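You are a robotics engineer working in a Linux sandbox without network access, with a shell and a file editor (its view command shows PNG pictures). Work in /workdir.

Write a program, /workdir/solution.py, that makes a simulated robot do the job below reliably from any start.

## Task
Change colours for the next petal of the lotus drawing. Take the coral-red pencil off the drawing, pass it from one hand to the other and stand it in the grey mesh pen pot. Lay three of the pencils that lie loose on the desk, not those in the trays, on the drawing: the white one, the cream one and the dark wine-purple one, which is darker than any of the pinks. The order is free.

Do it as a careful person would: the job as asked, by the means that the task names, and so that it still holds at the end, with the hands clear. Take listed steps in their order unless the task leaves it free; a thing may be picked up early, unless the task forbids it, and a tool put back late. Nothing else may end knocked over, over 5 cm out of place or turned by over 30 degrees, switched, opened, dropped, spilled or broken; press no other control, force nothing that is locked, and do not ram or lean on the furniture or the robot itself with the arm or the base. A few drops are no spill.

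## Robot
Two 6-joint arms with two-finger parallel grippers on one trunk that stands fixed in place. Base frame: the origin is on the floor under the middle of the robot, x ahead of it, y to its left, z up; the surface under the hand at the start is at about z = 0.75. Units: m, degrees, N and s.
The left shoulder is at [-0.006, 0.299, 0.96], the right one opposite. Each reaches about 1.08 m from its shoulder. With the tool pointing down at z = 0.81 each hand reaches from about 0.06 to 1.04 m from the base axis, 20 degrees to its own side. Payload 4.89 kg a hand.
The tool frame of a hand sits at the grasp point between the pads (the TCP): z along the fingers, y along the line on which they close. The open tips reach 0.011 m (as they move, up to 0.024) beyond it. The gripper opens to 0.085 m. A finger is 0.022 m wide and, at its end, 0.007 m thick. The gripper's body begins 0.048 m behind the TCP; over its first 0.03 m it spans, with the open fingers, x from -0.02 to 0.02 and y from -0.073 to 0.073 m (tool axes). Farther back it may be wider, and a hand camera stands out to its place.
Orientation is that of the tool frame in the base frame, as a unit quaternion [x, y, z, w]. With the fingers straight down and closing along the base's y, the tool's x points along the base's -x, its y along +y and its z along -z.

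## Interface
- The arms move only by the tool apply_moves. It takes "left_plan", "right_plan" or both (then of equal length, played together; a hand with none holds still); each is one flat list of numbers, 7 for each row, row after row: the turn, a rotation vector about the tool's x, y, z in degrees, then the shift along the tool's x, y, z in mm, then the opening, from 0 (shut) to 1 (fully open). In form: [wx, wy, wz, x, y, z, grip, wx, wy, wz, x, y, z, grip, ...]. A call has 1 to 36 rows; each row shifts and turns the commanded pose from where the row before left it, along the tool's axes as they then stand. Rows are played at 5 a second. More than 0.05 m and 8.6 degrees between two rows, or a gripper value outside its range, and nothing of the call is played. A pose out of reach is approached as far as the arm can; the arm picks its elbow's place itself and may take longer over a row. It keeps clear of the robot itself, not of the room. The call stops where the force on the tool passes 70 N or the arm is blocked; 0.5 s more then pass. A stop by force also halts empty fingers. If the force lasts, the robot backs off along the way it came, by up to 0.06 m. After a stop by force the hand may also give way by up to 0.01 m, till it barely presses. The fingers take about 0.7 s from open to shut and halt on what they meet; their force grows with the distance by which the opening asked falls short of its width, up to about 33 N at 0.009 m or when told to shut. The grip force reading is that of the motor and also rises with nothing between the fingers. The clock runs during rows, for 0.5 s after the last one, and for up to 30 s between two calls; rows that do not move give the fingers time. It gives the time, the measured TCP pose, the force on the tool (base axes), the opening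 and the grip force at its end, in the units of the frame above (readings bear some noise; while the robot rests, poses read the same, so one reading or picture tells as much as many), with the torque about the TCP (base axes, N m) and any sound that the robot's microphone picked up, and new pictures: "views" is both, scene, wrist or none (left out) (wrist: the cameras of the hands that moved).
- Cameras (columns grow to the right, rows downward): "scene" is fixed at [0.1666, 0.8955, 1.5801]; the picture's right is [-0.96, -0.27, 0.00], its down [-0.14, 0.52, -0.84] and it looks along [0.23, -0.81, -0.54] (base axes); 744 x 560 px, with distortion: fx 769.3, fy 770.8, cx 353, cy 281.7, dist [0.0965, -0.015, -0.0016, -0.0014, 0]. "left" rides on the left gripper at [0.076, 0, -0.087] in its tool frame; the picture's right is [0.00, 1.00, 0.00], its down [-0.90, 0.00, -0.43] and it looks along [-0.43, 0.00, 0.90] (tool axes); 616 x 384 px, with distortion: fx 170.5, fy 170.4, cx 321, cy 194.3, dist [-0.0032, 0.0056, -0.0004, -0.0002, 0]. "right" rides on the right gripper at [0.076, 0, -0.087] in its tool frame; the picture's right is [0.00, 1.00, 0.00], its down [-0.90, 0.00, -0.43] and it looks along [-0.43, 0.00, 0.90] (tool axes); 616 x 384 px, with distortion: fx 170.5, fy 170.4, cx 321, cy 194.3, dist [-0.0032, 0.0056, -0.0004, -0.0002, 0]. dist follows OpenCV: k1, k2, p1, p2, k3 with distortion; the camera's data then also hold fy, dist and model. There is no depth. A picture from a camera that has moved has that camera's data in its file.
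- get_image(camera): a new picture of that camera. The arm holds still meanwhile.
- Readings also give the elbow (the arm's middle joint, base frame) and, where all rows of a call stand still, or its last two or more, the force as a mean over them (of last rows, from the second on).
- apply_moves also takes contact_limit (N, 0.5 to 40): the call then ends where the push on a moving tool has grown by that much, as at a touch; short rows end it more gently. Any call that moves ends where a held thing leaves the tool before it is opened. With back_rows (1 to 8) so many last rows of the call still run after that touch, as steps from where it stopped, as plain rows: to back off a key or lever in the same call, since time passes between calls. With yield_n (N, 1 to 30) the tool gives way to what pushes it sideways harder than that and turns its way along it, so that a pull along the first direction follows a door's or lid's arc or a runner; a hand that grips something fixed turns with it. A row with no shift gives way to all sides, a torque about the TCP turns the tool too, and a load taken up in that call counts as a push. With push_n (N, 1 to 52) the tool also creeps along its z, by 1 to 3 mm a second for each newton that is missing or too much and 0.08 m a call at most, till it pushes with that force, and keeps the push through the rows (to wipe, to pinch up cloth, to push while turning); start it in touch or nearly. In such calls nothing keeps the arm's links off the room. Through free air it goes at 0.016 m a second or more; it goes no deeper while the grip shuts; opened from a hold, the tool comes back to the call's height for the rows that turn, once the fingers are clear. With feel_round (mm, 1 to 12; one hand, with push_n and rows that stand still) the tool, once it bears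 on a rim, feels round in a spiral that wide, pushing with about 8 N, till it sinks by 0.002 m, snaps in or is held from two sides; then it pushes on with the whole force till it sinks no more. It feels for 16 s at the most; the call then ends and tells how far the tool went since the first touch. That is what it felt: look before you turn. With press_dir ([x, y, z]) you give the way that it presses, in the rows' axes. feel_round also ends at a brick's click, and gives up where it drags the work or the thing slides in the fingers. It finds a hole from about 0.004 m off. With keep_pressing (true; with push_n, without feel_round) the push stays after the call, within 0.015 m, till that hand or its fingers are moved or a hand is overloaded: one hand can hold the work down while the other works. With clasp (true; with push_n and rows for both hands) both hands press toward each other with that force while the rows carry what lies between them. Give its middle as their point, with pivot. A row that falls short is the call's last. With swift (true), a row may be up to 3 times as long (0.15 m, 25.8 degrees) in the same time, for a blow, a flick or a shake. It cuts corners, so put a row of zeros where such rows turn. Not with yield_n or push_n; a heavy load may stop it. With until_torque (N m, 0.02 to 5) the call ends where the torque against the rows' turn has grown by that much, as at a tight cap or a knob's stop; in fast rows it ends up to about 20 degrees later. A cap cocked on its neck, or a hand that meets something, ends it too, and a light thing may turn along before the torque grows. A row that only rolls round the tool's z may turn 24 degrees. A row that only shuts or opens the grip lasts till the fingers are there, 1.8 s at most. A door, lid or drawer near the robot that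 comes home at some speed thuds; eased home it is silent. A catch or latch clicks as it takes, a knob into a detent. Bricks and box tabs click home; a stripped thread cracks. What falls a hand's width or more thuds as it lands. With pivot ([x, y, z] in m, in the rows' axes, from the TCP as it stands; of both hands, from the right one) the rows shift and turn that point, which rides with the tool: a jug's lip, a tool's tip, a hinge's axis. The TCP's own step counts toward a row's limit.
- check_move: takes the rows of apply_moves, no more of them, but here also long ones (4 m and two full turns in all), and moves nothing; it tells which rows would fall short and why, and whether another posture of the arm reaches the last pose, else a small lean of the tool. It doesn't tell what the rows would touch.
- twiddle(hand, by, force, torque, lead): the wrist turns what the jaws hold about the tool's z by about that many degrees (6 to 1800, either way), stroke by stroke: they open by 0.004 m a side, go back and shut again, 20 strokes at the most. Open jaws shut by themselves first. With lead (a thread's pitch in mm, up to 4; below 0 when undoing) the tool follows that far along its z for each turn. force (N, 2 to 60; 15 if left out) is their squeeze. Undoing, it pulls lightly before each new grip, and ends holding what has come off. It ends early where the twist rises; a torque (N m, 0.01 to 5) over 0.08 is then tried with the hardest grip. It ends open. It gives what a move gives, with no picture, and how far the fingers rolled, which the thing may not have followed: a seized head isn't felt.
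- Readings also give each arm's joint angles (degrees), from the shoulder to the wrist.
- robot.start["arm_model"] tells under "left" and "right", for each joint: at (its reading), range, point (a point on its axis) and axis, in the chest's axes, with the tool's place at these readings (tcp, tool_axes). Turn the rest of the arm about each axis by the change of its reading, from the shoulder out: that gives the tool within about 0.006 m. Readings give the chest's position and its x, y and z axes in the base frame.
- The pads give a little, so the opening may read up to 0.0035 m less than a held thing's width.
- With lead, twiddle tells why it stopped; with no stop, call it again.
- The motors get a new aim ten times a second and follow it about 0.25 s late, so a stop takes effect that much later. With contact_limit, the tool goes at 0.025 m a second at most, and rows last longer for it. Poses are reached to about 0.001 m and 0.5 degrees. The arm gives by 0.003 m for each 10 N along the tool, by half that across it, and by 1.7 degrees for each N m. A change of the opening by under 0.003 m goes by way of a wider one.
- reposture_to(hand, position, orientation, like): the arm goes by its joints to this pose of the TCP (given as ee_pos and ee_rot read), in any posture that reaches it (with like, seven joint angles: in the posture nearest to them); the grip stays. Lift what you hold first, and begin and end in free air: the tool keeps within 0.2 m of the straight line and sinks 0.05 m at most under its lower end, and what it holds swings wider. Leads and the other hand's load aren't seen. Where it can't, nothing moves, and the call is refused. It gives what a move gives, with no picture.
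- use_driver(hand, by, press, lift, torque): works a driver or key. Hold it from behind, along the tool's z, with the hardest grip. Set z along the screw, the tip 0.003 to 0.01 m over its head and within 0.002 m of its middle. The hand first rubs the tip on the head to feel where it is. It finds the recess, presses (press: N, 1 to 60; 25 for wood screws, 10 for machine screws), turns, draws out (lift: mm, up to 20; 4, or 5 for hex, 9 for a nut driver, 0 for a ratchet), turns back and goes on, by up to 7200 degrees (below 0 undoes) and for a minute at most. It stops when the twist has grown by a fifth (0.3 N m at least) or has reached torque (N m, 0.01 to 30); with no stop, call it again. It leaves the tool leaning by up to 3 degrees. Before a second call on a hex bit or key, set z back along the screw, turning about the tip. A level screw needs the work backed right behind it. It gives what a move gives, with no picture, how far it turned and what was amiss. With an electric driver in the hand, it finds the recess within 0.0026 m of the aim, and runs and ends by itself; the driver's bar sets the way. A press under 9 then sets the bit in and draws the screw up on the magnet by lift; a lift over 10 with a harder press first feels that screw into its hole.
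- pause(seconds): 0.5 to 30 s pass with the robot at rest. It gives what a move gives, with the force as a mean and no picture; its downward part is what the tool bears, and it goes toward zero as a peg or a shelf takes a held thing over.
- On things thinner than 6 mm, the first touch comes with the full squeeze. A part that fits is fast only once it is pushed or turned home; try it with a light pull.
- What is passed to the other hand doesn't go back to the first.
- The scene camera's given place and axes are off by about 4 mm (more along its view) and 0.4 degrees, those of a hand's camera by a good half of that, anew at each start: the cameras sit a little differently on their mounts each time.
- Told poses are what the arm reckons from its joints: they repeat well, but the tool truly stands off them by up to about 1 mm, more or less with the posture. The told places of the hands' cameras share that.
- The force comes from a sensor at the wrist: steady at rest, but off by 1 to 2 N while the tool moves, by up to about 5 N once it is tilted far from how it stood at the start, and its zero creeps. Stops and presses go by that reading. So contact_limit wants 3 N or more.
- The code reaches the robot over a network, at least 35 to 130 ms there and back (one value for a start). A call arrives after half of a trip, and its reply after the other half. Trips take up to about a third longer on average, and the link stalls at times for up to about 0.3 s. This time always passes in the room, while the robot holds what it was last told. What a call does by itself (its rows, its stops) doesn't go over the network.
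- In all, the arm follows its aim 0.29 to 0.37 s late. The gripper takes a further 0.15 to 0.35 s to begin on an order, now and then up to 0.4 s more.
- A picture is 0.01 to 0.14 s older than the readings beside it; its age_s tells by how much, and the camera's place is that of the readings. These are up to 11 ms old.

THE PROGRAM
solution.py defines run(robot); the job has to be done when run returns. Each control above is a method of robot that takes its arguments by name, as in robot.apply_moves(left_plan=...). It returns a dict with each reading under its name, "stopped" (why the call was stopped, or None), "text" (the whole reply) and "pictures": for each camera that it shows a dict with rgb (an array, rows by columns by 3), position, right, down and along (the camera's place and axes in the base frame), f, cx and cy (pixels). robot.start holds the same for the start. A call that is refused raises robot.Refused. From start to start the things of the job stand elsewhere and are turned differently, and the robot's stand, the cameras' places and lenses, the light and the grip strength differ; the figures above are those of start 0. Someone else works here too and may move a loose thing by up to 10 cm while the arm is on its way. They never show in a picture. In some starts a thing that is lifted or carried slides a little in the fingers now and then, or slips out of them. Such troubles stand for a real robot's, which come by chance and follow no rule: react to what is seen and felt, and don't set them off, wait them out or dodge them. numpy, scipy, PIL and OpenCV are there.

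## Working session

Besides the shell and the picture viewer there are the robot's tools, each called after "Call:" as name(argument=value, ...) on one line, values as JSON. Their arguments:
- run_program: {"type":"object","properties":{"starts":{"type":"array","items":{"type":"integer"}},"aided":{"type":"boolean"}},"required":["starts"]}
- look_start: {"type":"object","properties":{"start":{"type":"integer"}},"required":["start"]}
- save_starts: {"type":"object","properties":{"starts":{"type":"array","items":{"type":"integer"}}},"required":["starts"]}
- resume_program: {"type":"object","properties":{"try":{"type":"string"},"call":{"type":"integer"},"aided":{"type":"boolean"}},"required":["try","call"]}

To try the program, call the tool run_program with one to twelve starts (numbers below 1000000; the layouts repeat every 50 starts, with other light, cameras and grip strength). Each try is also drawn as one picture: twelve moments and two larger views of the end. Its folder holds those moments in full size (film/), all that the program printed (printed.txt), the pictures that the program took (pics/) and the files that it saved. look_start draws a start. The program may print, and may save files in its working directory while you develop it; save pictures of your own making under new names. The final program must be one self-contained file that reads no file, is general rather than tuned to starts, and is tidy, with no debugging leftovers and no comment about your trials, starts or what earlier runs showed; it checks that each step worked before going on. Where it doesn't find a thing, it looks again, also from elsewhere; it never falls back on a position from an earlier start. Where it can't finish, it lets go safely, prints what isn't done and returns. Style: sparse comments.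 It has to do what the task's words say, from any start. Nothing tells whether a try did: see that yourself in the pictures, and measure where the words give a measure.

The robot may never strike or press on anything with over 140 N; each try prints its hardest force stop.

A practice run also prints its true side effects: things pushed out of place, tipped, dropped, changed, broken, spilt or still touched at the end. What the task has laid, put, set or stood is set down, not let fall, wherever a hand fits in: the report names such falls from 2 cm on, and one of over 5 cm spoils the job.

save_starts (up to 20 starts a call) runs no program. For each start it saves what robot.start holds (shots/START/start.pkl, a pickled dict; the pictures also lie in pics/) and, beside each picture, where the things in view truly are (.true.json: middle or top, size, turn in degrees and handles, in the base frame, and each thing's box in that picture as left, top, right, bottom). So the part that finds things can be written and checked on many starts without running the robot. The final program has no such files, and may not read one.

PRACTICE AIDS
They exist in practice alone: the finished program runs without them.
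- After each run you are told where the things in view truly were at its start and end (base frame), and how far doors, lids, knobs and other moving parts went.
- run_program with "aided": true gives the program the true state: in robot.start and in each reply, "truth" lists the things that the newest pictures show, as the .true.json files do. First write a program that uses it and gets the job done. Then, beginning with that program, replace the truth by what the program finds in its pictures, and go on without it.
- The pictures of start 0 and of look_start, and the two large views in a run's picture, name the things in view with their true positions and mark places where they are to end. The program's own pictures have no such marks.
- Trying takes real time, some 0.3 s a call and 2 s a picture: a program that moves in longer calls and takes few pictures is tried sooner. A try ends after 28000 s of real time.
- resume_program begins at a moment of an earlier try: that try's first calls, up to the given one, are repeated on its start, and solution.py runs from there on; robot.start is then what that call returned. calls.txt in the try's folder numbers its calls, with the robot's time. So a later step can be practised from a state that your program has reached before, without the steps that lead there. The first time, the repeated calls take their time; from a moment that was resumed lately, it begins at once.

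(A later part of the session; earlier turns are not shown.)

Call:
run_program(starts=[40,45,38,42])

```text
start 40: the program ran to its end; ended at 370 s after 227 calls; force stops 0; side effects: none; picture: runs/019_start40/film.png
truly, at the start (base frame, m): neon coral pencil middle [0.829, -0.215, 0.776], turned -104.0 degrees; pen pot middle [0.549, 0.193, 0.799], turned -168.0 degrees; white pencil middle [0.42, -0.057, 0.754], turned -23.0 degrees; lotus drawing middle [0.846, -0.122, 0.772], its own corners [[0.676, -0.034, 0.772], [0.716, -0.262, 0.772], [1.016, -0.21, 0.772], [0.976, 0.018, 0.772]], 100% lying open; cream pencil middle [0.332, 0.087, 0.754], turned -163.0 degrees; mulberry pencil middle [0.37, -0.151, 0.754], turned -21.0 degrees; rose pink pencil middle [0.628, -0.43, 0.754], turned -87.0 degrees; magenta pencil middle [0.602, -0.438, 0.754], turned -91.0 degrees; jet black pencil middle [0.739, -0.416, 0.768], turned 93.0 degrees; spruce pencil middle [0.726, -0.304, 0.754], turned 28.0 degrees; tangerine pencil middle [0.576, -0.446, 0.754], turned -88.0 degrees; peat pencil middle [0.747, -0.415, 0.768], turned 93.0 degrees; olive green pencil middle [0.742, -0.328, 0.754], turned 21.0 degrees; iron grey pencil middle [0.755, -0.416, 0.768], turned 93.0 degrees; soot pencil middle [0.763, -0.414, 0.768], turned 93.0 degrees; leaf green pencil middle [0.753, -0.313, 0.754], turned 21.0 degrees
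truly, at the end (base frame, m): neon coral pencil middle [0.791, -0.184, 0.776], turned -123.0 degrees; pen pot middle [0.549, 0.193, 0.799], turned -168.0 degrees; white pencil middle [0.808, -0.113, 0.776], turned 14.0 degrees; lotus drawing middle [0.846, -0.122, 0.772], its own corners [[0.676, -0.035, 0.772], [0.716, -0.262, 0.772], [1.016, -0.21, 0.772], [0.976, 0.018, 0.772]], 100% lying open; cream pencil middle [0.81, -0.09, 0.776], turned -170.0 degrees; mulberry pencil middle [0.822, -0.169, 0.782], turned 10.0 degrees; tangerine pencil middle [0.576, -0.446, 0.754], turned -88.0 degrees; magenta pencil middle [0.602, -0.438, 0.754], turned -91.0 degrees; binder clip's jaw middle [0.651, 0.591, 0.766], turned to -0.0 degrees (shut 0.0, open 40.0); binder clip middle [0.647, 0.588, 0.757], turned -60.0 degrees; eraser middle [0.65, -0.6, 0.756], turned -65.0 degrees; rose pink pencil middle [0.628, -0.43, 0.754], turned -87.0 degrees; binder clip's jaw middle [0.69, 0.641, 0.766], turned to -0.0 degrees (shut 0.0, open 40.0); blending stump middle [0.589, -0.76, 0.755], turned -82.0 degrees; binder clip middle [0.691, 0.636, 0.757], turned 10.0 degrees
truly, parts that move: binder clip's jaw turns from 0 (shut) to 40 (open) degrees: -0 at the start, -0 to -0 on the way, -0 at the end; binder clip's jaw turns from 0 (shut) to 40 (open) degrees: -0 at the start, -0 to -0 on the way, -0 at the end; sketchbook cover turns from 0 (shut) to 185 (open) degrees: -0 at the start, -0 to -0 on the way, -0 at the end; binder clip's jaw turns from 0 (shut) to 40 (open) degrees: -0 at the start, -0 to -0 on the way, -0 at the end
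Trying again: the pencil slipped out of the right hand.
Giving up: no red pencil is to be found.
Trying again: the pencil slipped out of the right hand.
Trying again: the pencil slipped out of the right hand.
Giving up: no red pencil is to be found.
Not done: the coral pencil is not standing in the pot.

start 45: the program ran to its end; ended at 372 s after 233 calls; force stops 0; side effects: none; picture: runs/019_start45/film.png
truly, at the start (base frame, m): neon coral pencil middle [0.879, -0.215, 0.776], turned -104.0 degrees; pen pot middle [0.439, 0.259, 0.799], turned 62.0 degrees; white pencil middle [0.493, -0.261, 0.754], turned 93.0 degrees; lotus drawing middle [0.896, -0.122, 0.772], its own corners [[0.726, -0.034, 0.772], [0.766, -0.262, 0.772], [1.066, -0.21, 0.772], [1.026, 0.018, 0.772]], 100% lying open; cream pencil middle [0.573, -0.019, 0.754], turned -74.0 degrees; mulberry pencil middle [0.408, -0.051, 0.754], turned 78.0 degrees; fuchsia pencil middle [0.636, -0.106, 0.754], turned -89.0 degrees; carmine pencil middle [0.657, -0.12, 0.754], turned -92.0 degrees; pumpkin pencil middle [0.717, 0.14, 0.757], turned -104.0 degrees; blush pencil middle [0.725, 0.139, 0.757], turned -104.0 degrees; peach pencil middle [0.733, 0.136, 0.757], turned -104.0 degrees; salmon pencil middle [0.741, 0.134, 0.757], turned -104.0 degrees; tangerine pencil middle [0.626, -0.446, 0.754], turned -88.0 degrees; amber pencil middle [0.706, 0.04, 0.754], turned -12.0 degrees; magenta pencil middle [0.652, -0.438, 0.754], turned -91.0 degrees; burnt umber pencil middle [0.702, 0.024, 0.754], turned -12.0 degrees
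truly, at the end (base frame, m): neon coral pencil middle [0.439, 0.274, 0.826], turned -88.0 degrees; pen pot middle [0.44, 0.257, 0.799], turned 62.0 degrees; white pencil middle [0.821, -0.139, 0.776], turned 42.0 degrees; lotus drawing middle [0.897, -0.121, 0.772], its own corners [[0.727, -0.032, 0.772], [0.766, -0.26, 0.772], [1.066, -0.21, 0.772], [1.028, 0.018, 0.772]], 100% lying open; cream pencil middle [0.876, -0.162, 0.776], turned -171.0 degrees; mulberry pencil middle [0.851, -0.079, 0.776], turned 10.0 degrees; tangerine pencil middle [0.626, -0.446, 0.754], turned -88.0 degrees; magenta pencil middle [0.652, -0.438, 0.754], turned -91.0 degrees; binder clip's jaw middle [0.701, 0.591, 0.766], turned to -0.0 degrees (shut 0.0, open 40.0); binder clip middle [0.697, 0.588, 0.757], turned -60.0 degrees; rose pink pencil middle [0.678, -0.43, 0.754], turned -87.0 degrees; eraser middle [0.7, -0.6, 0.756], turned -65.0 degrees
truly, parts that move: binder clip's jaw turns from 0 (shut) to 40 (open) degrees: -0 at the start, -0 to -0 on the way, -0 at the end; sketchbook cover turns from 0 (shut) to 185 (open) degrees: -0 at the start, -0 to -0 on the way, -0 at the end; swatch book cover turns from 0 (shut) to 185 (open) degrees: -0 at the start, -0 to -0 on the way, -0 at the end; binder clip's jaw turns from 0 (shut) to 40 (open) degrees: -0 at the start, -0 to -0 on the way, -0 at the end; binder clip's jaw turns from 0 (shut) to 40 (open) degrees: -0 at the start, -0 to -0 on the way, -0 at the end
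Trying again: the pencil slipped out of the right hand.
Trying again: the pencil slipped out of the right hand.
Trying again: the pencil slipped out of the right hand.
Giving up: no pale pencil is to be found.
Not done: the white or the cream pencil is not on the drawing.

start 38: the program ran to its end; ended at 279 s after 170 calls; force stops 0; side effects: none; picture: runs/019_start38/film.png
truly, at the start (base frame, m): neon coral pencil middle [0.879, -0.265, 0.776], turned -104.0 degrees; pen pot middle [0.501, 0.313, 0.799], turned -178.0 degrees; white pencil middle [0.463, -0.35, 0.754], turned 31.0 degrees; lotus drawing middle [0.896, -0.172, 0.772], its own corners [[0.726, -0.084, 0.772], [0.766, -0.312, 0.772], [1.066, -0.26, 0.772], [1.026, -0.032, 0.772]], 100% lying open; cream pencil middle [0.506, 0.122, 0.754], turned 133.0 degrees; mulberry pencil middle [0.514, -0.167, 0.754], turned -80.0 degrees; tangerine pencil middle [0.626, -0.496, 0.754], turned -88.0 degrees; magenta pencil middle [0.652, -0.488, 0.754], turned -91.0 degrees; rose pink pencil middle [0.678, -0.48, 0.754], turned -87.0 degrees; jet black pencil middle [0.789, -0.466, 0.768], turned 93.0 degrees; peat pencil middle [0.797, -0.465, 0.768], turned 93.0 degrees; spruce pencil middle [0.776, -0.354, 0.754], turned 28.0 degrees; iron grey pencil middle [0.805, -0.466, 0.768], turned 93.0 degrees; olive green pencil middle [0.792, -0.378, 0.754], turned 21.0 degrees; soot pencil middle [0.813, -0.464, 0.768], turned 93.0 degrees; pumpkin pencil middle [0.717, 0.09, 0.757], turned -104.0 degrees
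truly, at the end (base frame, m): neon coral pencil middle [0.501, 0.328, 0.826], turned -87.0 degrees; pen pot middle [0.501, 0.312, 0.799], turned -178.0 degrees; white pencil middle [0.867, -0.183, 0.776], turned 10.0 degrees; lotus drawing middle [0.896, -0.172, 0.772], its own corners [[0.726, -0.084, 0.772], [0.766, -0.312, 0.772], [1.066, -0.259, 0.772], [1.026, -0.031, 0.772]], 100% lying open; cream pencil middle [0.858, -0.143, 0.776], turned 10.0 degrees; mulberry pencil middle [0.88, -0.231, 0.776], turned -170.0 degrees; tangerine pencil middle [0.626, -0.496, 0.754], turned -88.0 degrees; magenta pencil middle [0.652, -0.488, 0.754], turned -91.0 degrees; rose pink pencil middle [0.678, -0.48, 0.754], turned -87.0 degrees; binder clip middle [0.697, 0.538, 0.757], turned -60.0 degrees
truly, parts that move: binder clip's jaw turns from 0 (shut) to 40 (open) degrees: -0 at the start, -0 to -0 on the way, -0 at the end; sketchbook cover turns from 0 (shut) to 185 (open) degrees: -0 at the start, -0 to -0 on the way, -0 at the end; swatch book cover turns from 0 (shut) to 185 (open) degrees: -0 at the start, -0 to -0 on the way, -0 at the end; binder clip's jaw turns from 0 (shut) to 40 (open) degrees: -0 at the start, -0 to -0 on the way, -0 at the end; binder clip's jaw turns from 0 (shut) to 40 (open) degrees: -0 at the start, -0 to -0 on the way, -0 at the end
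Trying again: the pencil slipped out of the right hand.
Trying again: the pencil slipped out of the right hand.
Trying again: the pencil slipped out of the right hand.
Trying again: the pencil slipped out of the right hand.

start 42: the program ran to its end; ended at 391 s after 229 calls; force stops 0; side effects: none; picture: runs/019_start42/film.png
truly, at the start (base frame, m): neon coral pencil middle [0.879, -0.265, 0.776], turned -104.0 degrees; pen pot middle [0.588, 0.221, 0.799], turned 111.0 degrees; white pencil middle [0.408, -0.359, 0.754], turned 119.0 degrees; lotus drawing middle [0.896, -0.172, 0.772], its own corners [[0.726, -0.084, 0.772], [0.766, -0.312, 0.772], [1.066, -0.26, 0.772], [1.026, -0.032, 0.772]], 100% lying open; cream pencil middle [0.518, -0.001, 0.754], turned 139.0 degrees; mulberry pencil middle [0.513, -0.345, 0.754], turned -97.0 degrees; pumpkin pencil middle [0.717, 0.09, 0.757], turned -104.0 degrees; blush pencil middle [0.725, 0.089, 0.757], turned -104.0 degrees; amber pencil middle [0.706, -0.01, 0.754], turned -12.0 degrees; burnt umber pencil middle [0.702, -0.026, 0.754], turned -12.0 degrees; peach pencil middle [0.733, 0.086, 0.757], turned -104.0 degrees; salmon pencil middle [0.741, 0.084, 0.757], turned -104.0 degrees; lemon yellow pencil middle [0.707, -0.045, 0.754], turned -11.0 degrees; sunflower pencil middle [0.713, -0.037, 0.754], turned -11.0 degrees; yellow ochre pencil middle [0.727, -0.023, 0.754], turned -12.0 degrees; jasmine yellow pencil middle [0.788, 0.072, 0.757], turned -104.0 degrees
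truly, at the end (base frame, m): neon coral pencil middle [0.586, 0.235, 0.827], turned -85.0 degrees; pen pot middle [0.588, 0.219, 0.799], turned 111.0 degrees; white pencil middle [0.857, -0.187, 0.776], turned -168.0 degrees; lotus drawing middle [0.896, -0.172, 0.772], its own corners [[0.726, -0.084, 0.772], [0.766, -0.312, 0.772], [1.066, -0.26, 0.772], [1.027, -0.032, 0.772]], 100% lying open; cream pencil middle [0.864, -0.176, 0.776], turned -168.0 degrees; mulberry pencil middle [0.853, -0.139, 0.776], turned -170.0 degrees; tangerine pencil middle [0.626, -0.496, 0.754], turned -88.0 degrees; magenta pencil middle [0.652, -0.488, 0.754], turned -91.0 degrees; binder clip's jaw middle [0.701, 0.541, 0.766], turned to -0.0 degrees (shut 0.0, open 40.0); rose pink pencil middle [0.678, -0.48, 0.754], turned -87.0 degrees; binder clip middle [0.697, 0.538, 0.757], turned -60.0 degrees
truly, parts that move: binder clip's jaw turns from 0 (shut) to 40 (open) degrees: -0 at the start, -0 to -0 on the way, -0 at the end; sketchbook cover turns from 0 (shut) to 185 (open) degrees: -0 at the start, -0 to -0 on the way, -0 at the end; swatch book cover turns from 0 (shut) to 185 (open) degrees: -0 at the start, -0 to -0 on the way, -0 at the end; binder clip's jaw turns from 0 (shut) to 40 (open) degrees: -0 at the start, -0 to -0 on the way, -0 at the end; binder clip's jaw turns from 0 (shut) to 40 (open) degrees: -0 at the start, -0 to -0 on the way, -0 at the end
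Trying again: the pencil slipped out of the right hand.
Trying again: the pencil slipped out of the right hand.
Giving up: no pale pencil is to be found.
Trying again: the pencil slipped out of the right hand.
Giving up: no pale pencil is to be found.
Not done: the white or the cream pencil is not on the drawing.
```

```bash
cd /workdir && for s in 40 45 42; do echo "=== $s"; grep -nE "INJECT|TROUBLE|near|laid|aim" runs/019_start$s/log.txt | cut -c1-200 | head -60; done
```

```text
=== 40
26:  near red [ 0.83  -0.218  0.776] 76° L166 w7.5 c[223  55  68] h0.08 l6.04 a0.24 s0.86 W True
27:  near red [ 0.831 -0.325  0.754] 3° L200 w9.5 c[134  30  33] h0.02 l3.64 a0.64 s0.79 part False
28:  near red [ 0.952 -0.286  0.754] -156° L112 w6.5 c[144  34  37] h0.03 l3.91 a0.54 s0.80 W False
30:aim red [ 0.83  -0.216  0.776] 76° L165 w7.5 c[219  57  69] h0.08 l4.86 a0.27 s0.87 W [ 0.83   -0.2178  0.7964] 0.022
33:INJECT 39.6 [-0.097  -0.0273  0.8163] 40
34:TROUBLE 41.8 the pencil slipped out of the right hand
37:  near red [ 0.797 -0.18   0.776] 61° L153 w8.0 c[219  73  82] h0.06 l5.08 a0.01 s0.87 W False
38:  near red [ 0.609 -0.12   0.754] 89° L164 w4.5 c[206  52  78] h0.17 l4.79 a0.97 s0.89 W False
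39:  near red [ 0.832 -0.327  0.754] -177° L202 w8.5 c[150  31  34] h0.03 l3.49 a0.60 s0.75 W False
65:  near red [ 0.798 -0.18   0.776] 61° L154 w7.5 c[224  70  81] h0.07 l5.82 a0.01 s0.88 W False
66:  near red [ 0.832 -0.327  0.754] -177° L206 w10.0 c[136  28  31] h0.03 l3.55 a0.64 s0.78 part False
67:  near red [ 0.889 -0.256  0.754] -0° L130 w5.0 c[138  52  68] h0.19 l3.59 a0.50 s0.79 part False
70:  near red [ 0.609 -0.119  0.754] 89° L160 w5.0 c[215  59  86] h0.17 l4.72 a0.97 s0.89 W False
71:  near red [ 0.797 -0.181  0.776] 61° L154 w8.0 c[224  94 100] h0.05 l4.91 a0.01 s0.87 W False
72:  near red [ 0.889 -0.256  0.754] -0° L141 w5.0 c[185  82 104] h0.22 l4.06 a0.53 s0.83 W False
73:  near red [ 0.829 -0.324  0.754] -177° L201 w8.5 c[149  37  40] h0.02 l3.27 a0.64 s0.75 W False
74:  near red [ 0.597 -0.118  0.754] -80° L152 w12.0 c[80 40 44] h0.09 l1.76 a0.62 s0.67 W False
75:  near red [ 0.949 -0.286  0.754] 24° L115 w7.5 c[156  41  44] h0.02 l3.43 a0.52 s0.77 W False
125:  near pale [ 0.422 -0.056  0.754] 157° L170 w6.5 c[244 243 240] h-1.67 l4.04 a1.00 s0.91 W True
126:  near pale [0.345 0.09  0.754] 18° L141 w6.0 c[232 218 181] h-2.72 l3.84 a0.99 s0.90 W True
127:  near red [ 0.607 -0.132  0.754] -92° L141 w7.5 c[217  47  73] h0.15 l3.58 a0.95 s0.85 part False
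128:  near wine [ 0.399 -0.16   0.754] -22° L116 w5.0 c[165  55  96] h0.37 l2.73 a0.97 s0.80 part False
130:aim pale [ 0.422 -0.057  0.754] 157° L171 w7.0 c[251 249 247] h-0.86 l3.41 a1.00 s0.89 W [ 0.4222 -0.0565  0.7744] 0.022
140:laid 0 other [ 0.817 -0.132  0.776] -171° L158 w6.0 c[144 124 127] h0.18 l3.73 a0.00 s0.84 W
143:  near pale [0.333 0.088 0.754] 18° L164 w6.5 c[211 192 159] h-1.86 l3.34 a1.00 s0.89 W True
145:aim pale [0.332 0.087 0.754] 17° L164 w6.0 c[216 204 173] h-2.44 l4.05 a0.93 s0.90 W [0.3326 0.0883 0.7744] 0.022
148:INJECT 181.1 [-0.2171 -0.1427  0.817 ] 25
149:TROUBLE 183.2 the pencil slipped out of the right hand
152:  near pale [ 0.587 -0.286  0.754] 25° L165 w5.5 c[220 211 181] h-3.11 l4.32 a1.00 s0.92 W True
153:  near red [ 0.608 -0.123  0.754] 89° L164 w5.0 c[213  62  85] h0.16 l4.17 a0.96 s0.88 W False
154:  near red [ 0.787 -0.195  0.776] 60° L126 w8.5 c[227 104 113] h0.08 l4.44 a0.01 s0.88 W False
155:  near pale [ 0.787 -0.137  0.776] -171° L108 w8.5 c[171 151 140] h-0.54 l3.36 a0.00 s0.83 W False
156:  near red [ 0.838 -0.322  0.754] 3° L201 w9.0 c[181  46  49] h0.02 l3.54 a0.66 s0.73 part False
159:  near pale [ 0.585 -0.287  0.754] 25° L165 w6.5 c[246 243 219] h-6.20 l3.54 a1.00 s0.89 W True
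160:  near red [ 0.608 -0.122  0.754] 89° L165 w6.0 c[233  78 104] h0.16 l3.35 a0.98 s0.84 W False
161:  near red [ 0.802 -0.324  0.754] 4° L118 w9.0 c[230  59  63] h0.02 l3.30 a0.80 s0.81 W False
162:  near red [ 0.79  -0.188  0.776] 60° L141 w8.0 c[235 127 138] h0.09 l3.39 a0.01 s0.82 W False
163:  near red [ 0.806 -0.518  0.754] -179° L148 w7.0 c[223  56  61] h0.03 l3.21 a0.50 s0.70 part False
165:aim pale [ 0.586 -0.286  0.754] 25° L164 w7.0 c[253 253 235] h-17.64 l3.02 a1.00 s0.87 W [ 0.585  -0.2865  0.7744] 0.022
173:laid 0 pale [ 0.81  -0.092  0.776] 11° L162 w6.5 c[164 149 123] h-1.74 l3.93 a0.00 s0.82 W
176:  near wine [ 0.373 -0.151  0.754] 159° L166 w5.5 c[162  54  94] h0.37 l2.56 a1.00 s0.80 W True
177:  near red [ 0.608 -0.073  0.754] 89° L70 w7.0 c[229 105 122] h0.14 l3.63 a0.93 s0.84 part False
179:aim wine [ 0.373 -0.151  0.754] 159° L168 w6.0 c[138  36  74] h0.37 l2.44 a1.00 s0.80 W [ 0.3731 -0.1507  0.7744] 0.022
182:INJECT 236.9 [-0.187  -0.1292  0.8169] 25
183:TROUBLE 239.1 the pencil slipped out of the right hand
186:  near red [ 0.608 -0.122  0.754] 89° L165 w5.0 c[219  65  91] h0.16 l4.25 a0.96 s0.88 W False
187:  near red [ 0.79  -0.187  0.776] 60° L146 w8.0 c[231 111 121] h0.08 l4.48 a0.01 s0.87 W False
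188:  near wine [ 0.603 -0.278  0.754] -155° L170 w6.0 c[129  36  71] h0.38 l2.50 a1.00 s0.78 W True
189:  near red [ 0.803 -0.324  0.754] 4° L136 w8.0 c[191  47  51] h0.02 l3.70 a0.78 s0.81 W False
190:  near pale [ 0.818 -0.116  0.776] 16° L152 w5.5 c[199 165 157] h-0.23 l3.87 a0.00 s0.78 W False
191:  near red [ 0.889 -0.255  0.754] -1° L141 w7.0 c[201  82 106] h0.20 l3.91 a0.65 s0.86 part False
194:  near red [ 0.607 -0.123  0.754] 89° L165 w5.5 c[230  75  99] h0.15 l3.65 a0.97 s0.86 W False
195:  near wine [ 0.602 -0.278  0.754] -155° L170 w6.5 c[158  40  85] h0.38 l2.51 a1.00 s0.79 W True
196:  near red [ 0.788 -0.187  0.776] 60° L147 w8.0 c[237 122 131] h0.07 l3.76 a0.01 s0.84 W False
197:  near red [ 0.8   -0.324  0.754] 3° L120 w8.5 c[220  59  63] h0.03 l3.50 a0.87 s0.80 W False
198:  near red [ 0.818 -0.518  0.754] -179° L171 w7.0 c[210  54  57] h0.02 l3.34 a0.50 s0.73 part False
200:aim wine [ 0.602 -0.278  0.754] -155° L171 w6.0 c[207  65 116] h0.36 l2.34 a1.00 s0.78 W [ 0.602  -0.2782  0.7744] 0.022
210:laid 0 wine [ 0.824 -0.169  0.776] -170° L173 w9.5 c[98 26 51] h0.34 l2.52 a0.00 s0.89 W
215:laid 0 pale [ 0.834 -0.121  0.776] -170° L60 w13.5 c[217 193 165] h-1.18 l5.39 a0.09 s0.46 W
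216:laid 0.007 pale [ 0.767 -0.128  0.776] 9° L81 w6.0 c[166 157 153] h-0.42 l4.12 a0.00 s0.81 W
=== 45
23:  near red [ 0.877 -0.218  0.776] 76° L168 w7.5 c[195  47  58] h0.08 l6.16 a0.24 s0.87 W True
24:  near red [ 0.878 -0.325  0.754] 3° L202 w9.5 c[120  25  27] h0.03 l3.78 a0.62 s0.82 part False
25:  near red [ 0.997 -0.286  0.754] -156° L116 w7.0 c[124  27  30] h0.03 l3.92 a0.56 s0.81 W False
26:  near red [ 0.949 -0.412  0.754] -87° L177 w13.0 c[88  8 10] h0.03 l2.77 a0.62 s0.57 W False
28:aim red [ 0.877 -0.218  0.776] 76° L166 w7.5 c[211  64  74] h0.06 l4.90 a0.26 s0.86 W [ 0.877  -0.2176  0.7964] 0.022
32:TROUBLE 35.5 the pencil slipped out of the right hand
35:  near red [ 0.844 -0.181  0.776] 60° L156 w8.0 c[211  75  82] h0.05 l5.23 a0.01 s0.88 W True
36:  near red [ 0.879 -0.326  0.754] -177° L202 w9.0 c[141  30  33] h0.03 l3.49 a0.61 s0.76 W False
37:  near red [ 0.941 -0.256  0.754] 0° L136 w5.5 c[144  59  76] h0.20 l3.58 a0.52 s0.71 W False
38:  near red [ 0.656 -0.083  0.754] 89° L93 w5.0 c[202  52  75] h0.15 l5.01 a0.96 s0.90 W False
41:  near red [ 0.845 -0.181  0.776] 60° L156 w7.5 c[193  54  63] h0.06 l5.97 a0.01 s0.89 W True
42:  near red [ 0.879 -0.327  0.754] -176° L206 w9.5 c[118  23  26] h0.02 l3.66 a0.60 s0.77 part False
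43:  near red [ 0.943 -0.256  0.754] 0° L124 w5.5 c[118  44  59] h0.19 l3.66 a0.51 s0.72 part False
45:aim red [ 0.845 -0.182  0.776] 60° L156 w7.5 c[211  58  66] h0.06 l4.93 a0.01 s0.87 W [ 0.8452 -0.1805  0.7964] 0.022
64:  near pale [ 0.491 -0.259  0.754] -87° L170 w7.0 c[245 249 245] h-4.18 l3.37 a1.00 s0.89 W True
65:  near red [ 0.654 -0.139  0.754] -92° L126 w7.0 c[233 127 143] h0.15 l3.15 a0.91 s0.83 part False
66:  near wine [ 0.406 -0.049  0.754] -101° L174 w6.5 c[178  58 101] h0.36 l2.40 a1.00 s0.78 W False
68:aim pale [ 0.492 -0.26   0.754] -87° L171 w7.0 c[229 223 220] h-0.53 l4.17 a1.00 s0.92 W [ 0.4909 -0.259   0.7744] 0.022
71:INJECT 120.6 [-0.0468 -0.011   0.8157] 17
72:TROUBLE 122.4 the pencil slipped out of the right hand
75:  near red [ 0.882 -0.326  0.754] 4° L202 w10.0 c[148  29  32] h0.02 l3.85 a0.55 s0.76 W False
78:  near pale [ 0.572 -0.019  0.754] 107° L166 w5.5 c[186 169 141] h-1.76 l4.23 a1.00 s0.92 W True
79:  near red [ 0.655 -0.12   0.754] 89° L168 w6.5 c[179  39  60] h0.15 l4.09 a0.97 s0.87 W False
81:aim pale [ 0.573 -0.021  0.754] 107° L164 w7.0 c[242 233 201] h-3.27 l4.10 a1.00 s0.91 W [ 0.5716 -0.0185  0.7744] 0.022
91:laid 0 pale [ 0.853 -0.126  0.776] -168° L108 w15.5 c[174 166 119] h-5.51 l5.15 a0.00 s0.61 W
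133:  near pale [ 0.864 -0.141  0.776] 8° L160 w7.5 c[134 119 104] h-0.99 l3.87 a0.00 s0.79 W True
134:  near red [ 0.89  -0.328  0.754] 3° L190 w10.0 c[136  26  29] h0.03 l3.92 a0.52 s0.74 part False
135:  near red [ 1.095 -0.346  0.754] -67° L177 w11.0 c[146  31  33] h0.02 l4.21 a0.42 s0.68 part False
136:  near pale [1.036 0.004 0.776] -2° L62 w5.0 c[81 83 81] h-2.24 l2.39 a0.50 s0.69 W False
138:aim pale [ 0.864 -0.141  0.776] 9° L162 w6.5 c[118 104  88] h-1.20 l3.52 a0.04 s0.78 W [ 0.9033 -0.1357  0.7964] 0.017
146:laid 0 pale [ 0.87  -0.169  0.776] 10° L165 w6.5 c[137 127 102] h-2.64 l3.87 a0.00 s0.81 W
149:  near wine [ 0.406 -0.05   0.754] -102° L171 w6.5 c[128  27  64] h0.37 l2.33 a1.00 s0.78 W True
151:aim wine [ 0.407 -0.05   0.754] -102° L171 w6.5 c[130  38  70] h0.35 l2.47 a1.00 s0.79 W [ 0.4065 -0.0498  0.7744] 0.022
154:INJECT 251.8 [-0.0822 -0.0804  0.8172] 25
155:TROUBLE 253.8 the pencil slipped out of the right hand
158:  near red [ 0.655 -0.118  0.754] 89° L162 w5.0 c[205  55  78] h0.15 l4.85 a0.97 s0.90 W False
159:  near wine [ 0.789 -0.212  0.776] -155° L164 w7.5 c[111  36  61] h0.33 l2.61 a0.29 s0.85 W True
160:  near red [ 0.934 -0.255  0.754] -0° L144 w6.0 c[180  72  95] h0.21 l4.24 a0.51 s0.84 W False
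161:  near red [ 0.879 -0.324  0.754] 4° L202 w9.0 c[149  32  35] h0.02 l3.52 a0.62 s0.76 W False
162:  near red [ 0.643 -0.117  0.754] -80° L150 w10.0 c[70 34 39] h0.12 l1.67 a0.62 s0.66 W False
163:  near red [ 0.951 -0.412  0.754] 93° L174 w12.5 c[119  13  16] h0.03 l2.82 a0.55 s0.59 W False
164:  near red [ 0.97  -0.297  0.754] -155° L66 w9.5 c[155  35  38] h0.02 l3.66 a0.43 s0.73 part False
167:  near wine [ 0.789 -0.212  0.776] -155° L165 w7.5 c[111  36  61] h0.33 l2.66 a0.29 s0.85 W True
168:  near red [ 0.656 -0.11   0.754] 89° L146 w4.5 c[207  49  74] h0.16 l4.94 a0.96 s0.90 W False
169:  near red [ 0.881 -0.325  0.754] -176° L204 w10.0 c[157  31  35] h0.03 l3.75 a0.61 s0.77 part False
170:  near red [ 0.936 -0.255  0.754] -0° L141 w6.5 c[173  65  86] h0.20 l4.13 a0.51 s0.85 W False
171:  near red [ 0.953 -0.412  0.754] -87° L173 w15.5 c[125  14  17] h0.03 l2.98 a0.63 s0.58 W False
172:  near red [ 0.777 -0.421  0.754] 93° L171 w14.5 c[164  30  34] h0.03 l3.92 a0.46 s0.57 W False
174:aim wine [ 0.79  -0.211  0.776] -155° L166 w7.5 c[125  38  67] h0.33 l2.51 a0.28 s0.86 W [ 0.7799 -0.2159  0.7964] 0.022
182:laid 0 wine [ 0.851 -0.079  0.776] -169° L171 w7.0 c[100  26  51] h0.34 l2.45 a0.00 s0.92 W
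187:laid 0 pale [ 0.877 -0.118  0.776] -168° L100 w13.5 c[240 211 191] h-0.72 l6.33 a0.00 s0.41 W
188:laid 0.007 pale [ 0.874 -0.115  0.776] -173° L96 w14.5 c[239 202 188] h-0.36 l6.30 a0.00 s0.42 W
189:laid -0.007 None
190:laid 0.014 None
191:laid -0.014 None
193:laid 0 other [ 0.871 -0.123  0.776] -164° L110 w9.5 c[232 218 150] h-4.79 l6.41 a0.00 s0.39 W
194:laid 0.007 other [ 0.873 -0.12   0.776] -168° L99 w7.0 c[233 218 134] h-5.75 l6.41 a0.01 s0.41 W
195:laid -0.007 pale [ 0.821 -0.144  0.776] 16° L63 w12.5 c[160 153 142] h-1.48 l4.41 a0.00 s0.37 W
196:laid 0.014 other [ 0.918 -0.108  0.776] 10° L54 w10.5 c[234 179 209] h0.55 l6.44 a0.01 s0.31 W
197:laid -0.014 None
=== 42
24:  near red [ 0.877 -0.265  0.776] 75° L173 w7.5 c[195  41  53] h0.08 l6.77 a0.23 s0.87 W True
25:  near red [ 0.877 -0.377  0.754] 3° L207 w10.0 c[110  22  24] h0.03 l3.82 a0.62 s0.82 part False
26:  near red [ 1.    -0.338  0.754] -157° L122 w6.0 c[118  26  28] h0.03 l4.09 a0.54 s0.82 W False
28:aim red [ 0.879 -0.266  0.776] 75° L174 w7.5 c[205  50  62] h0.08 l4.93 a0.26 s0.86 W [ 0.877  -0.2651  0.7964] 0.022
31:INJECT 38.5 [-0.0976 -0.0278  0.8161] 40
32:TROUBLE 40.4 the pencil slipped out of the right hand
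35:  near red [ 0.653 -0.167  0.754] 88° L164 w4.0 c[191  47  70] h0.16 l4.98 a0.98 s0.90 W False
36:  near red [ 0.824 -0.223  0.776] 54° L171 w8.0 c[204  65  72] h0.05 l5.30 a0.00 s0.88 W True
37:  near red [ 0.88  -0.381  0.754] -177° L209 w9.5 c[135  25  28] h0.03 l3.51 a0.60 s0.75 W False
40:  near red [ 0.824 -0.222  0.776] 54° L174 w7.5 c[198  54  63] h0.07 l6.17 a0.00 s0.88 W True
41:  near red [ 0.878 -0.382  0.754] -177° L210 w7.0 c[119  23  26] h0.03 l3.72 a0.57 s0.73 part False
42:  near pale [ 0.926 -0.213  0.776] 9° L82 w5.0 c[178 175 133] h-12.71 l5.54 a0.00 s0.83 W False
44:aim red [ 0.826 -0.222  0.776] 53° L174 w8.0 c[223  54  65] h0.06 l4.87 a0.00 s0.86 W [ 0.8237 -0.2222  0.7964] 0.022
63:  near pale [ 0.406 -0.358  0.754] -61° L174 w7.0 c[253 253 248] h-4.48 l3.67 a1.00 s0.90 W True
64:  near wine [ 0.513 -0.346  0.754] 83° L171 w6.0 c[163  57  96] h0.37 l2.36 a1.00 s0.77 W False
66:aim pale [ 0.408 -0.357  0.754] -61° L176 w7.5 c[181 174 170] h-0.50 l3.48 a1.00 s0.91 W [ 0.4057 -0.3579  0.7744] 0.022
69:INJECT 130.0 [-0.0296 -0.0048  0.8163] 10
70:TROUBLE 131.9 the pencil slipped out of the right hand
73:  near red [ 0.88  -0.381  0.754] -177° L207 w10.5 c[158  32  35] h0.03 l3.68 a0.59 s0.74 part False
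74:  near red [ 1.095 -0.395  0.754] -68° L168 w11.0 c[169  38  41] h0.03 l3.91 a0.51 s0.69 part False
77:  near pale [ 0.516 -0.001  0.754] -41° L169 w5.5 c[195 181 151] h-2.12 l4.75 a1.00 s0.92 W True
78:  near red [ 0.657 -0.175  0.754] 88° L172 w6.0 c[165  32  52] h0.15 l4.02 a0.98 s0.87 W False
80:aim pale [0.517 0.001 0.754] -41° L171 w7.0 c[253 248 215] h-5.92 l3.41 a1.00 s0.89 W [ 0.5158 -0.0008  0.7744] 0.022
90:laid 0 pale [ 0.855 -0.18   0.776] 11° L152 w8.0 c[98 88 75] h-1.18 l2.84 a0.00 s0.86 W
156:  near wine [ 0.511 -0.345  0.754] 83° L172 w5.5 c[180  55 103] h0.38 l2.42 a1.00 s0.79 W True
158:aim wine [ 0.513 -0.346  0.754] 83° L173 w5.0 c[128  35  68] h0.36 l2.46 a1.00 s0.79 W [ 0.5105 -0.3449  0.7744] 0.022
161:INJECT 267.8 [-0.1417 -0.065   0.8164] 40
162:TROUBLE 269.7 the pencil slipped out of the right hand
165:  near red [ 0.653 -0.17   0.754] 89° L166 w4.5 c[206  51  76] h0.16 l4.84 a0.98 s0.90 W False
166:  near pale [ 0.857 -0.18   0.776] 11° L154 w5.5 c[113 101  84] h-1.34 l2.67 a0.00 s0.87 W False
167:  near wine [ 0.699 -0.259  0.754] 41° L177 w5.5 c[115  31  63] h0.38 l2.72 a0.86 s0.78 W True
168:  near red [ 0.884 -0.378  0.754] -177° L207 w10.5 c[156  31  35] h0.03 l3.66 a0.61 s0.76 part False
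169:  near red [ 0.925 -0.308  0.754] -179° L92 w6.0 c[155  63  80] h0.19 l3.64 a0.51 s0.80 part False
172:  near red [ 0.654 -0.168  0.754] 88° L169 w4.5 c[210  49  75] h0.16 l4.80 a0.99 s0.90 W False
173:  near pale [ 0.857 -0.179  0.776] 12° L154 w4.5 c[106  93  76] h-1.36 l2.42 a0.00 s0.88 W False
174:  near wine [ 0.703 -0.257  0.754] 40° L188 w7.0 c[117  28  61] h0.37 l2.67 a0.84 s0.80 W True
175:  near red [ 0.848 -0.383  0.754] -178° L123 w10.5 c[169  35  39] h0.03 l3.88 a0.73 s0.77 part False
176:  near red [ 0.88  -0.309  0.754] 11° L110 w12.5 c[76 31 38] h0.15 l1.75 a0.47 s0.57 W False
178:aim wine [ 0.712 -0.25   0.754] 41° L206 w3.5 c[193  80 123] h0.38 l2.49 a0.82 s0.76 W [ 0.703  -0.2568  0.7744] 0.022
186:laid 0 wine [ 0.85  -0.138  0.776] 10° L176 w8.0 c[94 20 47] h0.37 l2.52 a0.00 s0.90 W
191:laid 0 pale [ 0.858 -0.18   0.776] -169° L146 w9.0 c[104  94  75] h-1.78 l2.78 a0.00 s0.86 W
193:laid 0 wine [ 0.851 -0.138  0.776] 9° L177 w8.5 c[93 20 47] h0.37 l2.57 a0.00 s0.90 W
258:laid 0 pale [ 0.855 -0.18   0.776] -169° L152 w8.0 c[107  97  82] h-1.49 l2.74 a0.00 s0.85 W
260:laid 0 wine [ 0.85  -0.138  0.776] 10° L176 w8.0 c[96 21 48] h0.36 l2.55 a0.00 s0.90 W
```

```bash
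cd /workdir && cat src/a_head.py src/b_see.py
```

```text
"""Swap the pencils on the lotus drawing: the coral one into the pot, three others onto the sheet."""
from contextlib import suppress
from dataclasses import dataclass, replace
from itertools import product

import cv2
import numpy as np
from scipy import ndimage
from scipy.spatial.transform import Rotation

X, Y, UP = np.eye(3)
DESK, DESK_TINT = 0.75, np.array([1.04, 0.98, 0.98])
LENGTH, RADIUS, CONE = 0.172, 0.0038, 0.013
POT_RADIUS, POT_FLOOR, POT_RIM = 0.04, DESK + 0.006, DESK + 0.098
SHEET, SHEET_TOP = np.array([0.305, 0.231]), DESK + 0.022
FULL, NARROW = 0.085, 0.022
TIPS = 0.0244          # how far the nearly shut finger ends reach beyond the TCP
CAMERA = np.array([0.076, 0.0, -0.087])
PINCH = np.array([0.0, 0.0, 0.022])        # where a pencil picked off the desk sits in the tool frame
CARRY = SHEET_TOP + 0.018                  # loads travel this low, so that a slip is a short fall
MEETING = np.array([0.5, -0.15, 0.86])
LEAN, ENTRY = np.radians(22), 0.135        # the slant and the length of the way into the pot
MIDDLE_FIRST = (0, 0.01, -0.01, 0.02, -0.02, 0.03, -0.03, 0.04, -0.04, 0.05, -0.05)
POINT_FREE = (0, -0.01, 0.01, -0.02, 0.02, -0.03, -0.04, -0.05)
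POINT_FIRST = (0.055, 0.05, 0.06, 0.045, 0.04, *MIDDLE_FIRST[:-4])
NAMES = {"pale": "the white or the cream pencil", "wine": "the wine-purple pencil"}


class Trouble(Exception):
    """A step did not work out."""


class OutOfReach(Trouble):
    """This hand cannot get at the pencil."""


class Missing(Trouble):
    """A thing was looked for everywhere in vain."""


def unit(v):
    return np.asarray(v, float) / np.linalg.norm(v)


def level(angle):
    return np.array([np.cos(angle), np.sin(angle), 0.0])


def heading(v):
    return np.arctan2(v[1], v[0])


def at(xy, z):
    return np.array([xy[0], xy[1], z])


def span(half, step):
    n = int(round(half / step))
    return np.arange(-n, n + 1) * step


def turned(about, angle):
    return Rotation.from_rotvec(angle * about).as_matrix()


def axes(x, z):
    """Tool orientation with the given z, and x as near to the given one as can be."""
    z = unit(z)
    x = unit(x - np.dot(x, z) * z)
    return np.column_stack([x, np.cross(z, x), z])


def downward(angle):
    """Fingers straight down, the hand camera looking out along this heading."""
    return axes(-level(angle), -UP)


# ---------------------------------------------------------------- pictures

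class View:
    """A hand camera's picture, with that hand's own gripper masked out."""

    def __init__(self, picture, pose, width):
        self.rgb = picture["rgb"].astype(np.float32)
        self.origin = np.asarray(picture["position"], float)
        self.axes = np.array([picture[k] for k in ("right", "down", "along")], float)
        self.lens = [picture["f"], picture.get("fy", picture["f"]), picture["cx"], picture["cy"]]
        self.dist = picture.get("dist", np.zeros(5))
        self.free = np.ones(self.rgb.shape[:2], np.uint8)
        self.mask_gripper(pose, width / 2)
        self.desk = self.balance()

    def mask_gripper(self, pose, half):
        end = TIPS + 0.002 - 0.013 * (2 * half / FULL) ** 2.5
        parts = [[(0.012, half, end), (0.012, half + 0.01, end), (-0.012, half, end),
                  (0.012, half + 0.012, end - 0.04), (-0.012, half, end - 0.04), (0.012, half, -0.06)],
                 [(0.016, half + 0.002, end - 0.034), (0.016, half + 0.024, end - 0.036),
                  (0.016, 0.6 * half + 0.055, -0.07), (0.02, 0.08, -0.09), (0.02, 0.004, -0.09)],
                 [(0.015, -0.03, -0.054), (0.015, 0.03, -0.054), (0.04, 0.04, -0.1), (0.04, -0.04, -0.1)]]
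        for part, side in product(parts, (1, -1)):
            u, v, _ = self.pixels(pose[0] + np.multiply(part, [1, side, 1]) @ pose[1].T)
            cv2.fillConvexPoly(self.free, cv2.convexHull(np.int32(np.column_stack([u, v]))), 0)

    def pixels(self, points):
        x, y, z = np.moveaxis((points - self.origin) @ self.axes.T, -1, 0)
        x, y = np.clip([x, y] / np.maximum(z, 0.01), -3, 3)
        k1, k2, p1, p2, k3 = self.dist
        r2 = x * x + y * y
        radial = 1 + r2 * (k1 + r2 * (k2 + r2 * k3))
        fx, fy, cx, cy = self.lens
        u = cx + fx * (x * radial + 2 * p1 * x * y + p2 * (r2 + 2 * x * x))
        v = cy + fy * (y * radial + 2 * p2 * x * y + p1 * (r2 + 2 * y * y))
        return u, v, (z > 0.01) & (radial > 0.7) & (r2 < 6)

    def sample(self, points):
        """Colours at a grid of 3D points, and which of them are in sight."""
        u, v, ahead = self.pixels(points)
        u, v = np.float32(u), np.float32(v)
        rgb = cv2.remap(self.rgb, u, v, cv2.INTER_LINEAR, borderMode=cv2.BORDER_REPLICATE)
        return rgb, ahead & (cv2.remap(self.free, u, v, cv2.INTER_NEAREST) > 0)

    def patch(self, middle, along, across, s, t):
        return self.sample(middle + s[:, None, None] * along + t[None, :, None] * across)

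    def onto(self, point, z):
        """Where the line of sight through a point meets this height."""
        return self.origin + (point - self.origin) * (z - self.origin[2]) / (point[2] - self.origin[2])

    def balance(self):
        """Takes out most of the colour cast that the dark desk shows, and gives the desk's brightness."""
        rgb, seen = self.patch(at(self.origin, DESK), X, Y, span(0.35, 0.01), span(0.35, 0.01))
        grey = rgb[seen & (np.ptp(rgb, axis=2) < 0.35 * rgb.max(2) + 3) & (rgb.max(2) < 120)]
        if len(grey) < 20:
            return 50.0
        tone = np.median(grey, axis=0) + 1
        self.rgb /= np.float32(tone / tone.mean() / DESK_TINT) ** 0.75
        return float(tone.mean())


def ridge(rgb, gap):
    """How far each pixel's colour stands out from both of its sides along axis 1."""
    a, b = rgb - np.roll(rgb, gap, 1), rgb - np.roll(rgb, -gap, 1)
    aa, bb, ab = (np.einsum("ijk,ijk->ij", p, q) for p, q in ((a, a), (b, b), (a, b)))
    return np.sqrt(np.clip(np.minimum(np.minimum(aa, bb), ab), 0, None))


def redness(rgb):
    return (rgb[..., 0] - rgb[..., 1:].max(-1)) / (rgb[..., 0] + 20)


def best_run(gain):
    """First and last index of the stretch with the largest sum."""
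    total = np.concatenate([[0], np.cumsum(gain)])
    last = np.argmax(total - np.minimum.accumulate(total))
    return int(np.argmin(total[:last + 1])), int(max(last - 1, 0))


def best_over_angles(images, angles, rate):
    """Per pixel, the best that rate makes of the images with axis 0 laid along each angle."""
    rows, columns = images[0].shape[:2]
    size = int(np.hypot(rows, columns)) + 2
    best, angle = np.zeros((rows, columns), np.float32), np.zeros((rows, columns))
    for degrees in angles:
        turn = cv2.getRotationMatrix2D((columns // 2, rows // 2), -float(degrees), 1)
        turn[:, 2] += (size // 2 - columns // 2, size // 2 - rows // 2)
        score = rate(*(cv2.warpAffine(np.float32(image), turn, (size, size)) for image in images))
        score = cv2.warpAffine(score, turn, (columns, rows), flags=cv2.WARP_INVERSE_MAP | cv2.INTER_LINEAR)
        angle[score > best] = np.radians(degrees)
        best = np.maximum(best, score)
    return best, angle


@dataclass
class Pencil:
    middle: np.ndarray
    axis: np.ndarray       # from the blunt end to the point
    length: float = LENGTH
    width: float = 2 * RADIUS
    colour: np.ndarray = None
    light: float = 0.0     # brightest channel as a multiple of the desk's brightness
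    purity: float = 0.0    # redness beside the glint
    apart: float = 1.0     # share of its sides where bare desk shows
    score: float = 1.0
    whole: bool = True     # both ends in sight
    task: str = ""         # the kind that it was laid as

    def points(self, n=2):
        return self.middle + np.outer(np.linspace(-0.5, 0.5, n), self.axis) * LENGTH

    def distance(self, points):
        offset = (np.asarray(points) - self.middle)[..., :2]
        along = np.clip(offset @ self.axis[:2], -self.length / 2, self.length / 2)
        return np.linalg.norm(offset - along[..., None] * self.axis[:2], axis=-1)

    def same(self, other, tolerance=0.01):
        return abs(self.axis @ other.axis) > 0.98 and min(
            self.distance(other.middle), other.distance(self.middle)) < tolerance

    @property
    def raised(self):
        return self.middle[2] > SHEET_TOP

    @property
    def hue(self):
        """0 for pure red, 1 for magenta, below 0 toward yellow."""
        red, green, blue = self.colour
        return (blue - green) / max(red - green, 1)

    @property
    def kind(self):
        """White and cream count as pale; wine has a pink's hue but is much darker."""
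        red, green, blue = self.colour
        if min(self.colour) > 0.68 * max(self.colour) and (red + blue) / 2 - green < 0.07 * red:
            return "pale" if self.light > 2.3 else "other"
        if green > 0.68 * red or self.light < 1.5 or self.purity < 0.28:
            return "other"
        if -0.12 < self.hue < 0.22:
            return "red"
        return "wine" if 0.22 <= self.hue < 0.53 and (self.light < 3.2 or self.raised) else "other"


def fit_pencil(view, middle, axis):
    """Refines a rough level line into a measured pencil."""
    s, t = span(0.135, 0.0015), span(0.02, 0.0005)
    mid, inner = len(t) // 2, np.flatnonzero(np.abs(s) < 0.075)
    for reach in (9, 4, 2, 0):
        across = np.cross(UP, axis)
        rgb, seen = view.patch(middle, axis, across, s, t)
        contrast = ridge(cv2.blur(rgb, (5, 1)), 15) * seen / view.desk
        soft = np.float32(contrast / (contrast + 0.5))
        shifts = np.linspace(-reach, reach, 13)
        first, last = (g.reshape(-1, 1) for g in np.meshgrid(shifts, shifts))
        columns = mid + first + (last - first) * np.linspace(0, 1, len(inner))
        values = ndimage.map_coordinates(cv2.GaussianBlur(soft, (0, 0), 4, sigmaY=0.1),
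                                         [np.broadcast_to(inner, columns.shape), columns], order=1)
        k = np.argmax(values.mean(1))
        middle = middle + across * (first[k] + last[k]) * 0.00025
        axis = unit(axis * 0.15 + across * (last[k] - first[k]) * 0.0005)
    line = contrast[:, mid - 1:mid + 2].mean(1)
    typical = np.percentile(line[inner], 60)
    a, b = best_run(np.minimum(line, 0.7 * typical) - 0.35 * typical)
    if typical < 0.12 or b - a < 35:
        return None
    section = np.median(rgb[a + 10:b - 9], axis=0)
    stand = np.linalg.norm(section - (section[mid - 16] + section[mid + 16]) / 2, axis=1)
    width = 0.0005 * np.sum(stand[mid - 15:mid + 16] > 0.5 * stand[mid - 4:mid + 5].max())
    colour = section[mid - 4:mid + 5].mean(0)
    purity = redness(section[mid - 7:mid + 8]).max()
    core = rgb[:, mid - 2:mid + 3].mean(1)
    tan = np.minimum(core[:, 0] - core[:, 1], core[:, 1] - core[:, 2]) / colour.max()
    wood = [np.sort(tan[max(end - 9, 0):end + 9])[-4:].mean() for end in (a + 5, b - 5)]
    point = 1 if wood[1] > wood[0] else -1
    if middle[2] > SHEET_TOP and s[b] - s[a] > LENGTH + 0.015 and max(wood) > 0.07:
        # Its line runs on into a stroke of the drawing, so only the point counts.
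        n = int(LENGTH / (s[1] - s[0]))
        a, b = (b - n, b) if point > 0 else (a, a + n)
    sides = rgb[a:b + 1][:, (np.abs(t) > 0.009) & (np.abs(t) < 0.014)]
    apart = np.mean((sides.max(2) < 2 * view.desk) & (np.ptp(sides, axis=2) < 0.6 * view.desk))
    whole = a > 3 and b < len(s) - 4 and seen[a - 3:b + 4, mid].all()
    return Pencil(middle + axis * (s[a] + s[b]) / 2, point * axis, s[b] - s[a], width, colour,
                  colour.max() / view.desk, purity, apart, soft[a:b + 1, mid].mean(), bool(whole))


def find_pencils(view, middle, half, least=0.3, step=0.002):
    """Everything pencil-like that lies level at the height of middle, within half = (dx, dy) of it."""
    def rate(rgb, seen):
        contrast = ridge(cv2.blur(rgb, (1, 5)), int(round(0.0078 / step))) * seen
        return cv2.blur(np.sqrt(contrast / (contrast + 0.5)), (1, int(0.15 / step))) ** 2

    s, t = span(half[0], step), span(half[1], step)
    rgb, seen = view.patch(middle, X, Y, s, t)
    best, angle = best_over_angles((cv2.GaussianBlur(rgb, (0, 0), 0.5) / view.desk, seen), range(0, 180, 4), rate)
    peaks = np.argwhere((best == ndimage.maximum_filter(best, 5)) & (best > least))
    tried, found = [], []
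    for i, j in sorted(peaks, key=lambda p: -best[p[0], p[1]])[:300]:
        rough = Pencil(middle + (s[i], t[j], 0), level(angle[i, j]), 0.14)
        if not any(rough.same(other, 0.005) for other in tried):
            tried.append(rough)
            pencil = fit_pencil(view, rough.middle, rough.axis)
            if pencil and not any(pencil.same(other, 0.005) for other in found):
                found.append(pencil)
    return found


@dataclass
class Sheet:
    middle: np.ndarray
    axis: np.ndarray       # the long one, pointing away from the robot
    score: float

    def margin(self, points):
        """How far inside its edges these points lie."""
        offset = (np.asarray(points) - self.middle) @ np.column_stack([self.axis, np.cross(UP, self.axis)])
        return (SHEET / 2 - np.abs(offset)).min(-1)


def find_sheet(view, around, within, angles=range(0, 180, 5), step=0.003):
    """The rectangle of the drawing's size that is paper inside and no paper just outside."""
    def band(image, inner, outer):
        sizes = [tuple(int(n) | 1 for n in np.maximum(SHEET[::-1] + 2 * grow, 0) / step) for grow in (outer, inner)]
        sums = [cv2.boxFilter(image, -1, size, normalize=False) for size in sizes]
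        return (sums[0] - sums[1]) / (np.prod(sizes[0]) - np.prod(sizes[1]))

    def rate(paper, bare):
        inside, outside = band(paper - bare, -0.015, 0), band(bare - paper, 0, 0.015)
        return np.minimum(inside, outside + 0.1) + 0.2 * (inside + outside) - 2 * band(bare, -1, -0.01)

    s = span(within + 0.21, step)
    rgb, seen = view.patch(at(around, SHEET_TOP), X, Y, s, s)
    light = (rgb.min(2) > 1.3 * view.desk) & (rgb.mean(2) > 2.3 * view.desk)
    for _ in range(2):
        best, angle = best_over_angles((light & seen, ~light & seen), angles, rate)
        best *= np.hypot(s[:, None], s) <= within
        i, j = np.unravel_index(np.argmax(best), best.shape)
        angles = np.degrees(angle[i, j]) + np.arange(-4, 5)
    middle, axis = at(around, SHEET_TOP) + (s[i], s[j], 0), level(angle[i, j])
    return Sheet(middle, axis if axis @ middle > 0 else -axis, float(best[i, j]))


def find_pot(view, around, within, step=0.002):
    """The pot's foot point and a score: a thin ring at the rim's height over a grey floor."""
    s = span(within + POT_RADIUS + 0.02, step)
    radius = np.hypot(*np.meshgrid(*[span(POT_RADIUS + 0.02, step)] * 2))

    def share(image, seen, where):
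        kernel = np.float32(where) / where.sum()
        return cv2.filter2D(np.float32(image * seen), -1, kernel) / np.maximum(
            cv2.filter2D(np.float32(seen), -1, kernel), 0.8)

    rgb, seen = view.patch(at(around, POT_RIM), X, Y, s, s)
    grey = np.uint8(rgb.min(2))
    thin = cv2.absdiff(grey, cv2.medianBlur(grey, 9)) / view.desk
    rim = share(thin / (thin + 0.3), seen, np.abs(radius - POT_RADIUS + 0.001) < 0.0013)
    rgb, seen = view.patch(at(around, POT_FLOOR), X, Y, s, s)
    steel = (rgb.min(2) > 1.5 * view.desk) & (np.ptp(rgb, axis=2) < 0.2 * rgb.max(2))
    floor = share(steel, seen, radius < POT_RADIUS - 0.004) - share(steel, seen, np.abs(radius - 0.053) < 0.006)
    score = rim * np.clip(floor / 0.6, 0, 1) * (np.hypot(s[:, None], s) <= within)
    i, j = np.unravel_index(np.argmax(score), score.shape)
    return at(around, POT_FLOOR) + (s[i], s[j], 0), float(score[i, j])


def red_along(view, starts, directions, s):
    """Mean redness along each of these lines, over what is in sight of them."""
    rgb, seen = view.sample(starts[:, None] + s[None, :, None] * directions[:, None])
    return (np.clip(redness(rgb) / 0.2 - 0.75, 0, 1) * seen).sum(1) / np.maximum(seen.sum(1), 0.5 * len(s))


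def red_reach(view, start, direction, across):
    """How far a red barrel goes on from start along this direction; None if its end is not in sight."""
    s = np.arange(0, 0.32, 0.001)
    rgb, seen = view.patch(start, direction, across, s, span(0.005, 0.001))
    red = ndimage.median_filter((redness(rgb) * seen).max(1), 7)
    first = np.argmax(red[:30])
    last = first + np.argmax(np.append(red[first:-1], 0) < 0.55 * red[first])
    return s[last] if red[first] > 0.3 and seen[last:last + 4, 5].all() else None


def find_standing(sights):
    """The red pencil that leans in the pot in every one of these (view, pot); None if there is none."""
    leans = list(product(np.radians(range(0, 360, 5)), np.radians(range(100, 270, 10)), (0.029, 0.033, 0.037)))
    feet = np.array([0.033 * level(side + gap) + RADIUS * UP for side, gap, _ in leans])
    ways = np.array([out * level(side) + (POT_RIM - POT_FLOOR) * UP for side, _, out in leans]) - feet
    ways /= np.linalg.norm(ways, axis=1, keepdims=True)
    s = np.linspace(0.03, LENGTH - 2 * CONE, 24)
    score = np.min([red_along(view, pot + feet, ways, s) for view, pot in sights], axis=0)
    k = np.argmax(score)
    middle = sights[-1][1] + feet[k] + ways[k] * LENGTH / 2
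    return Pencil(middle, ways[k], score=score[k]) if score[k] > 0.6 else None
```

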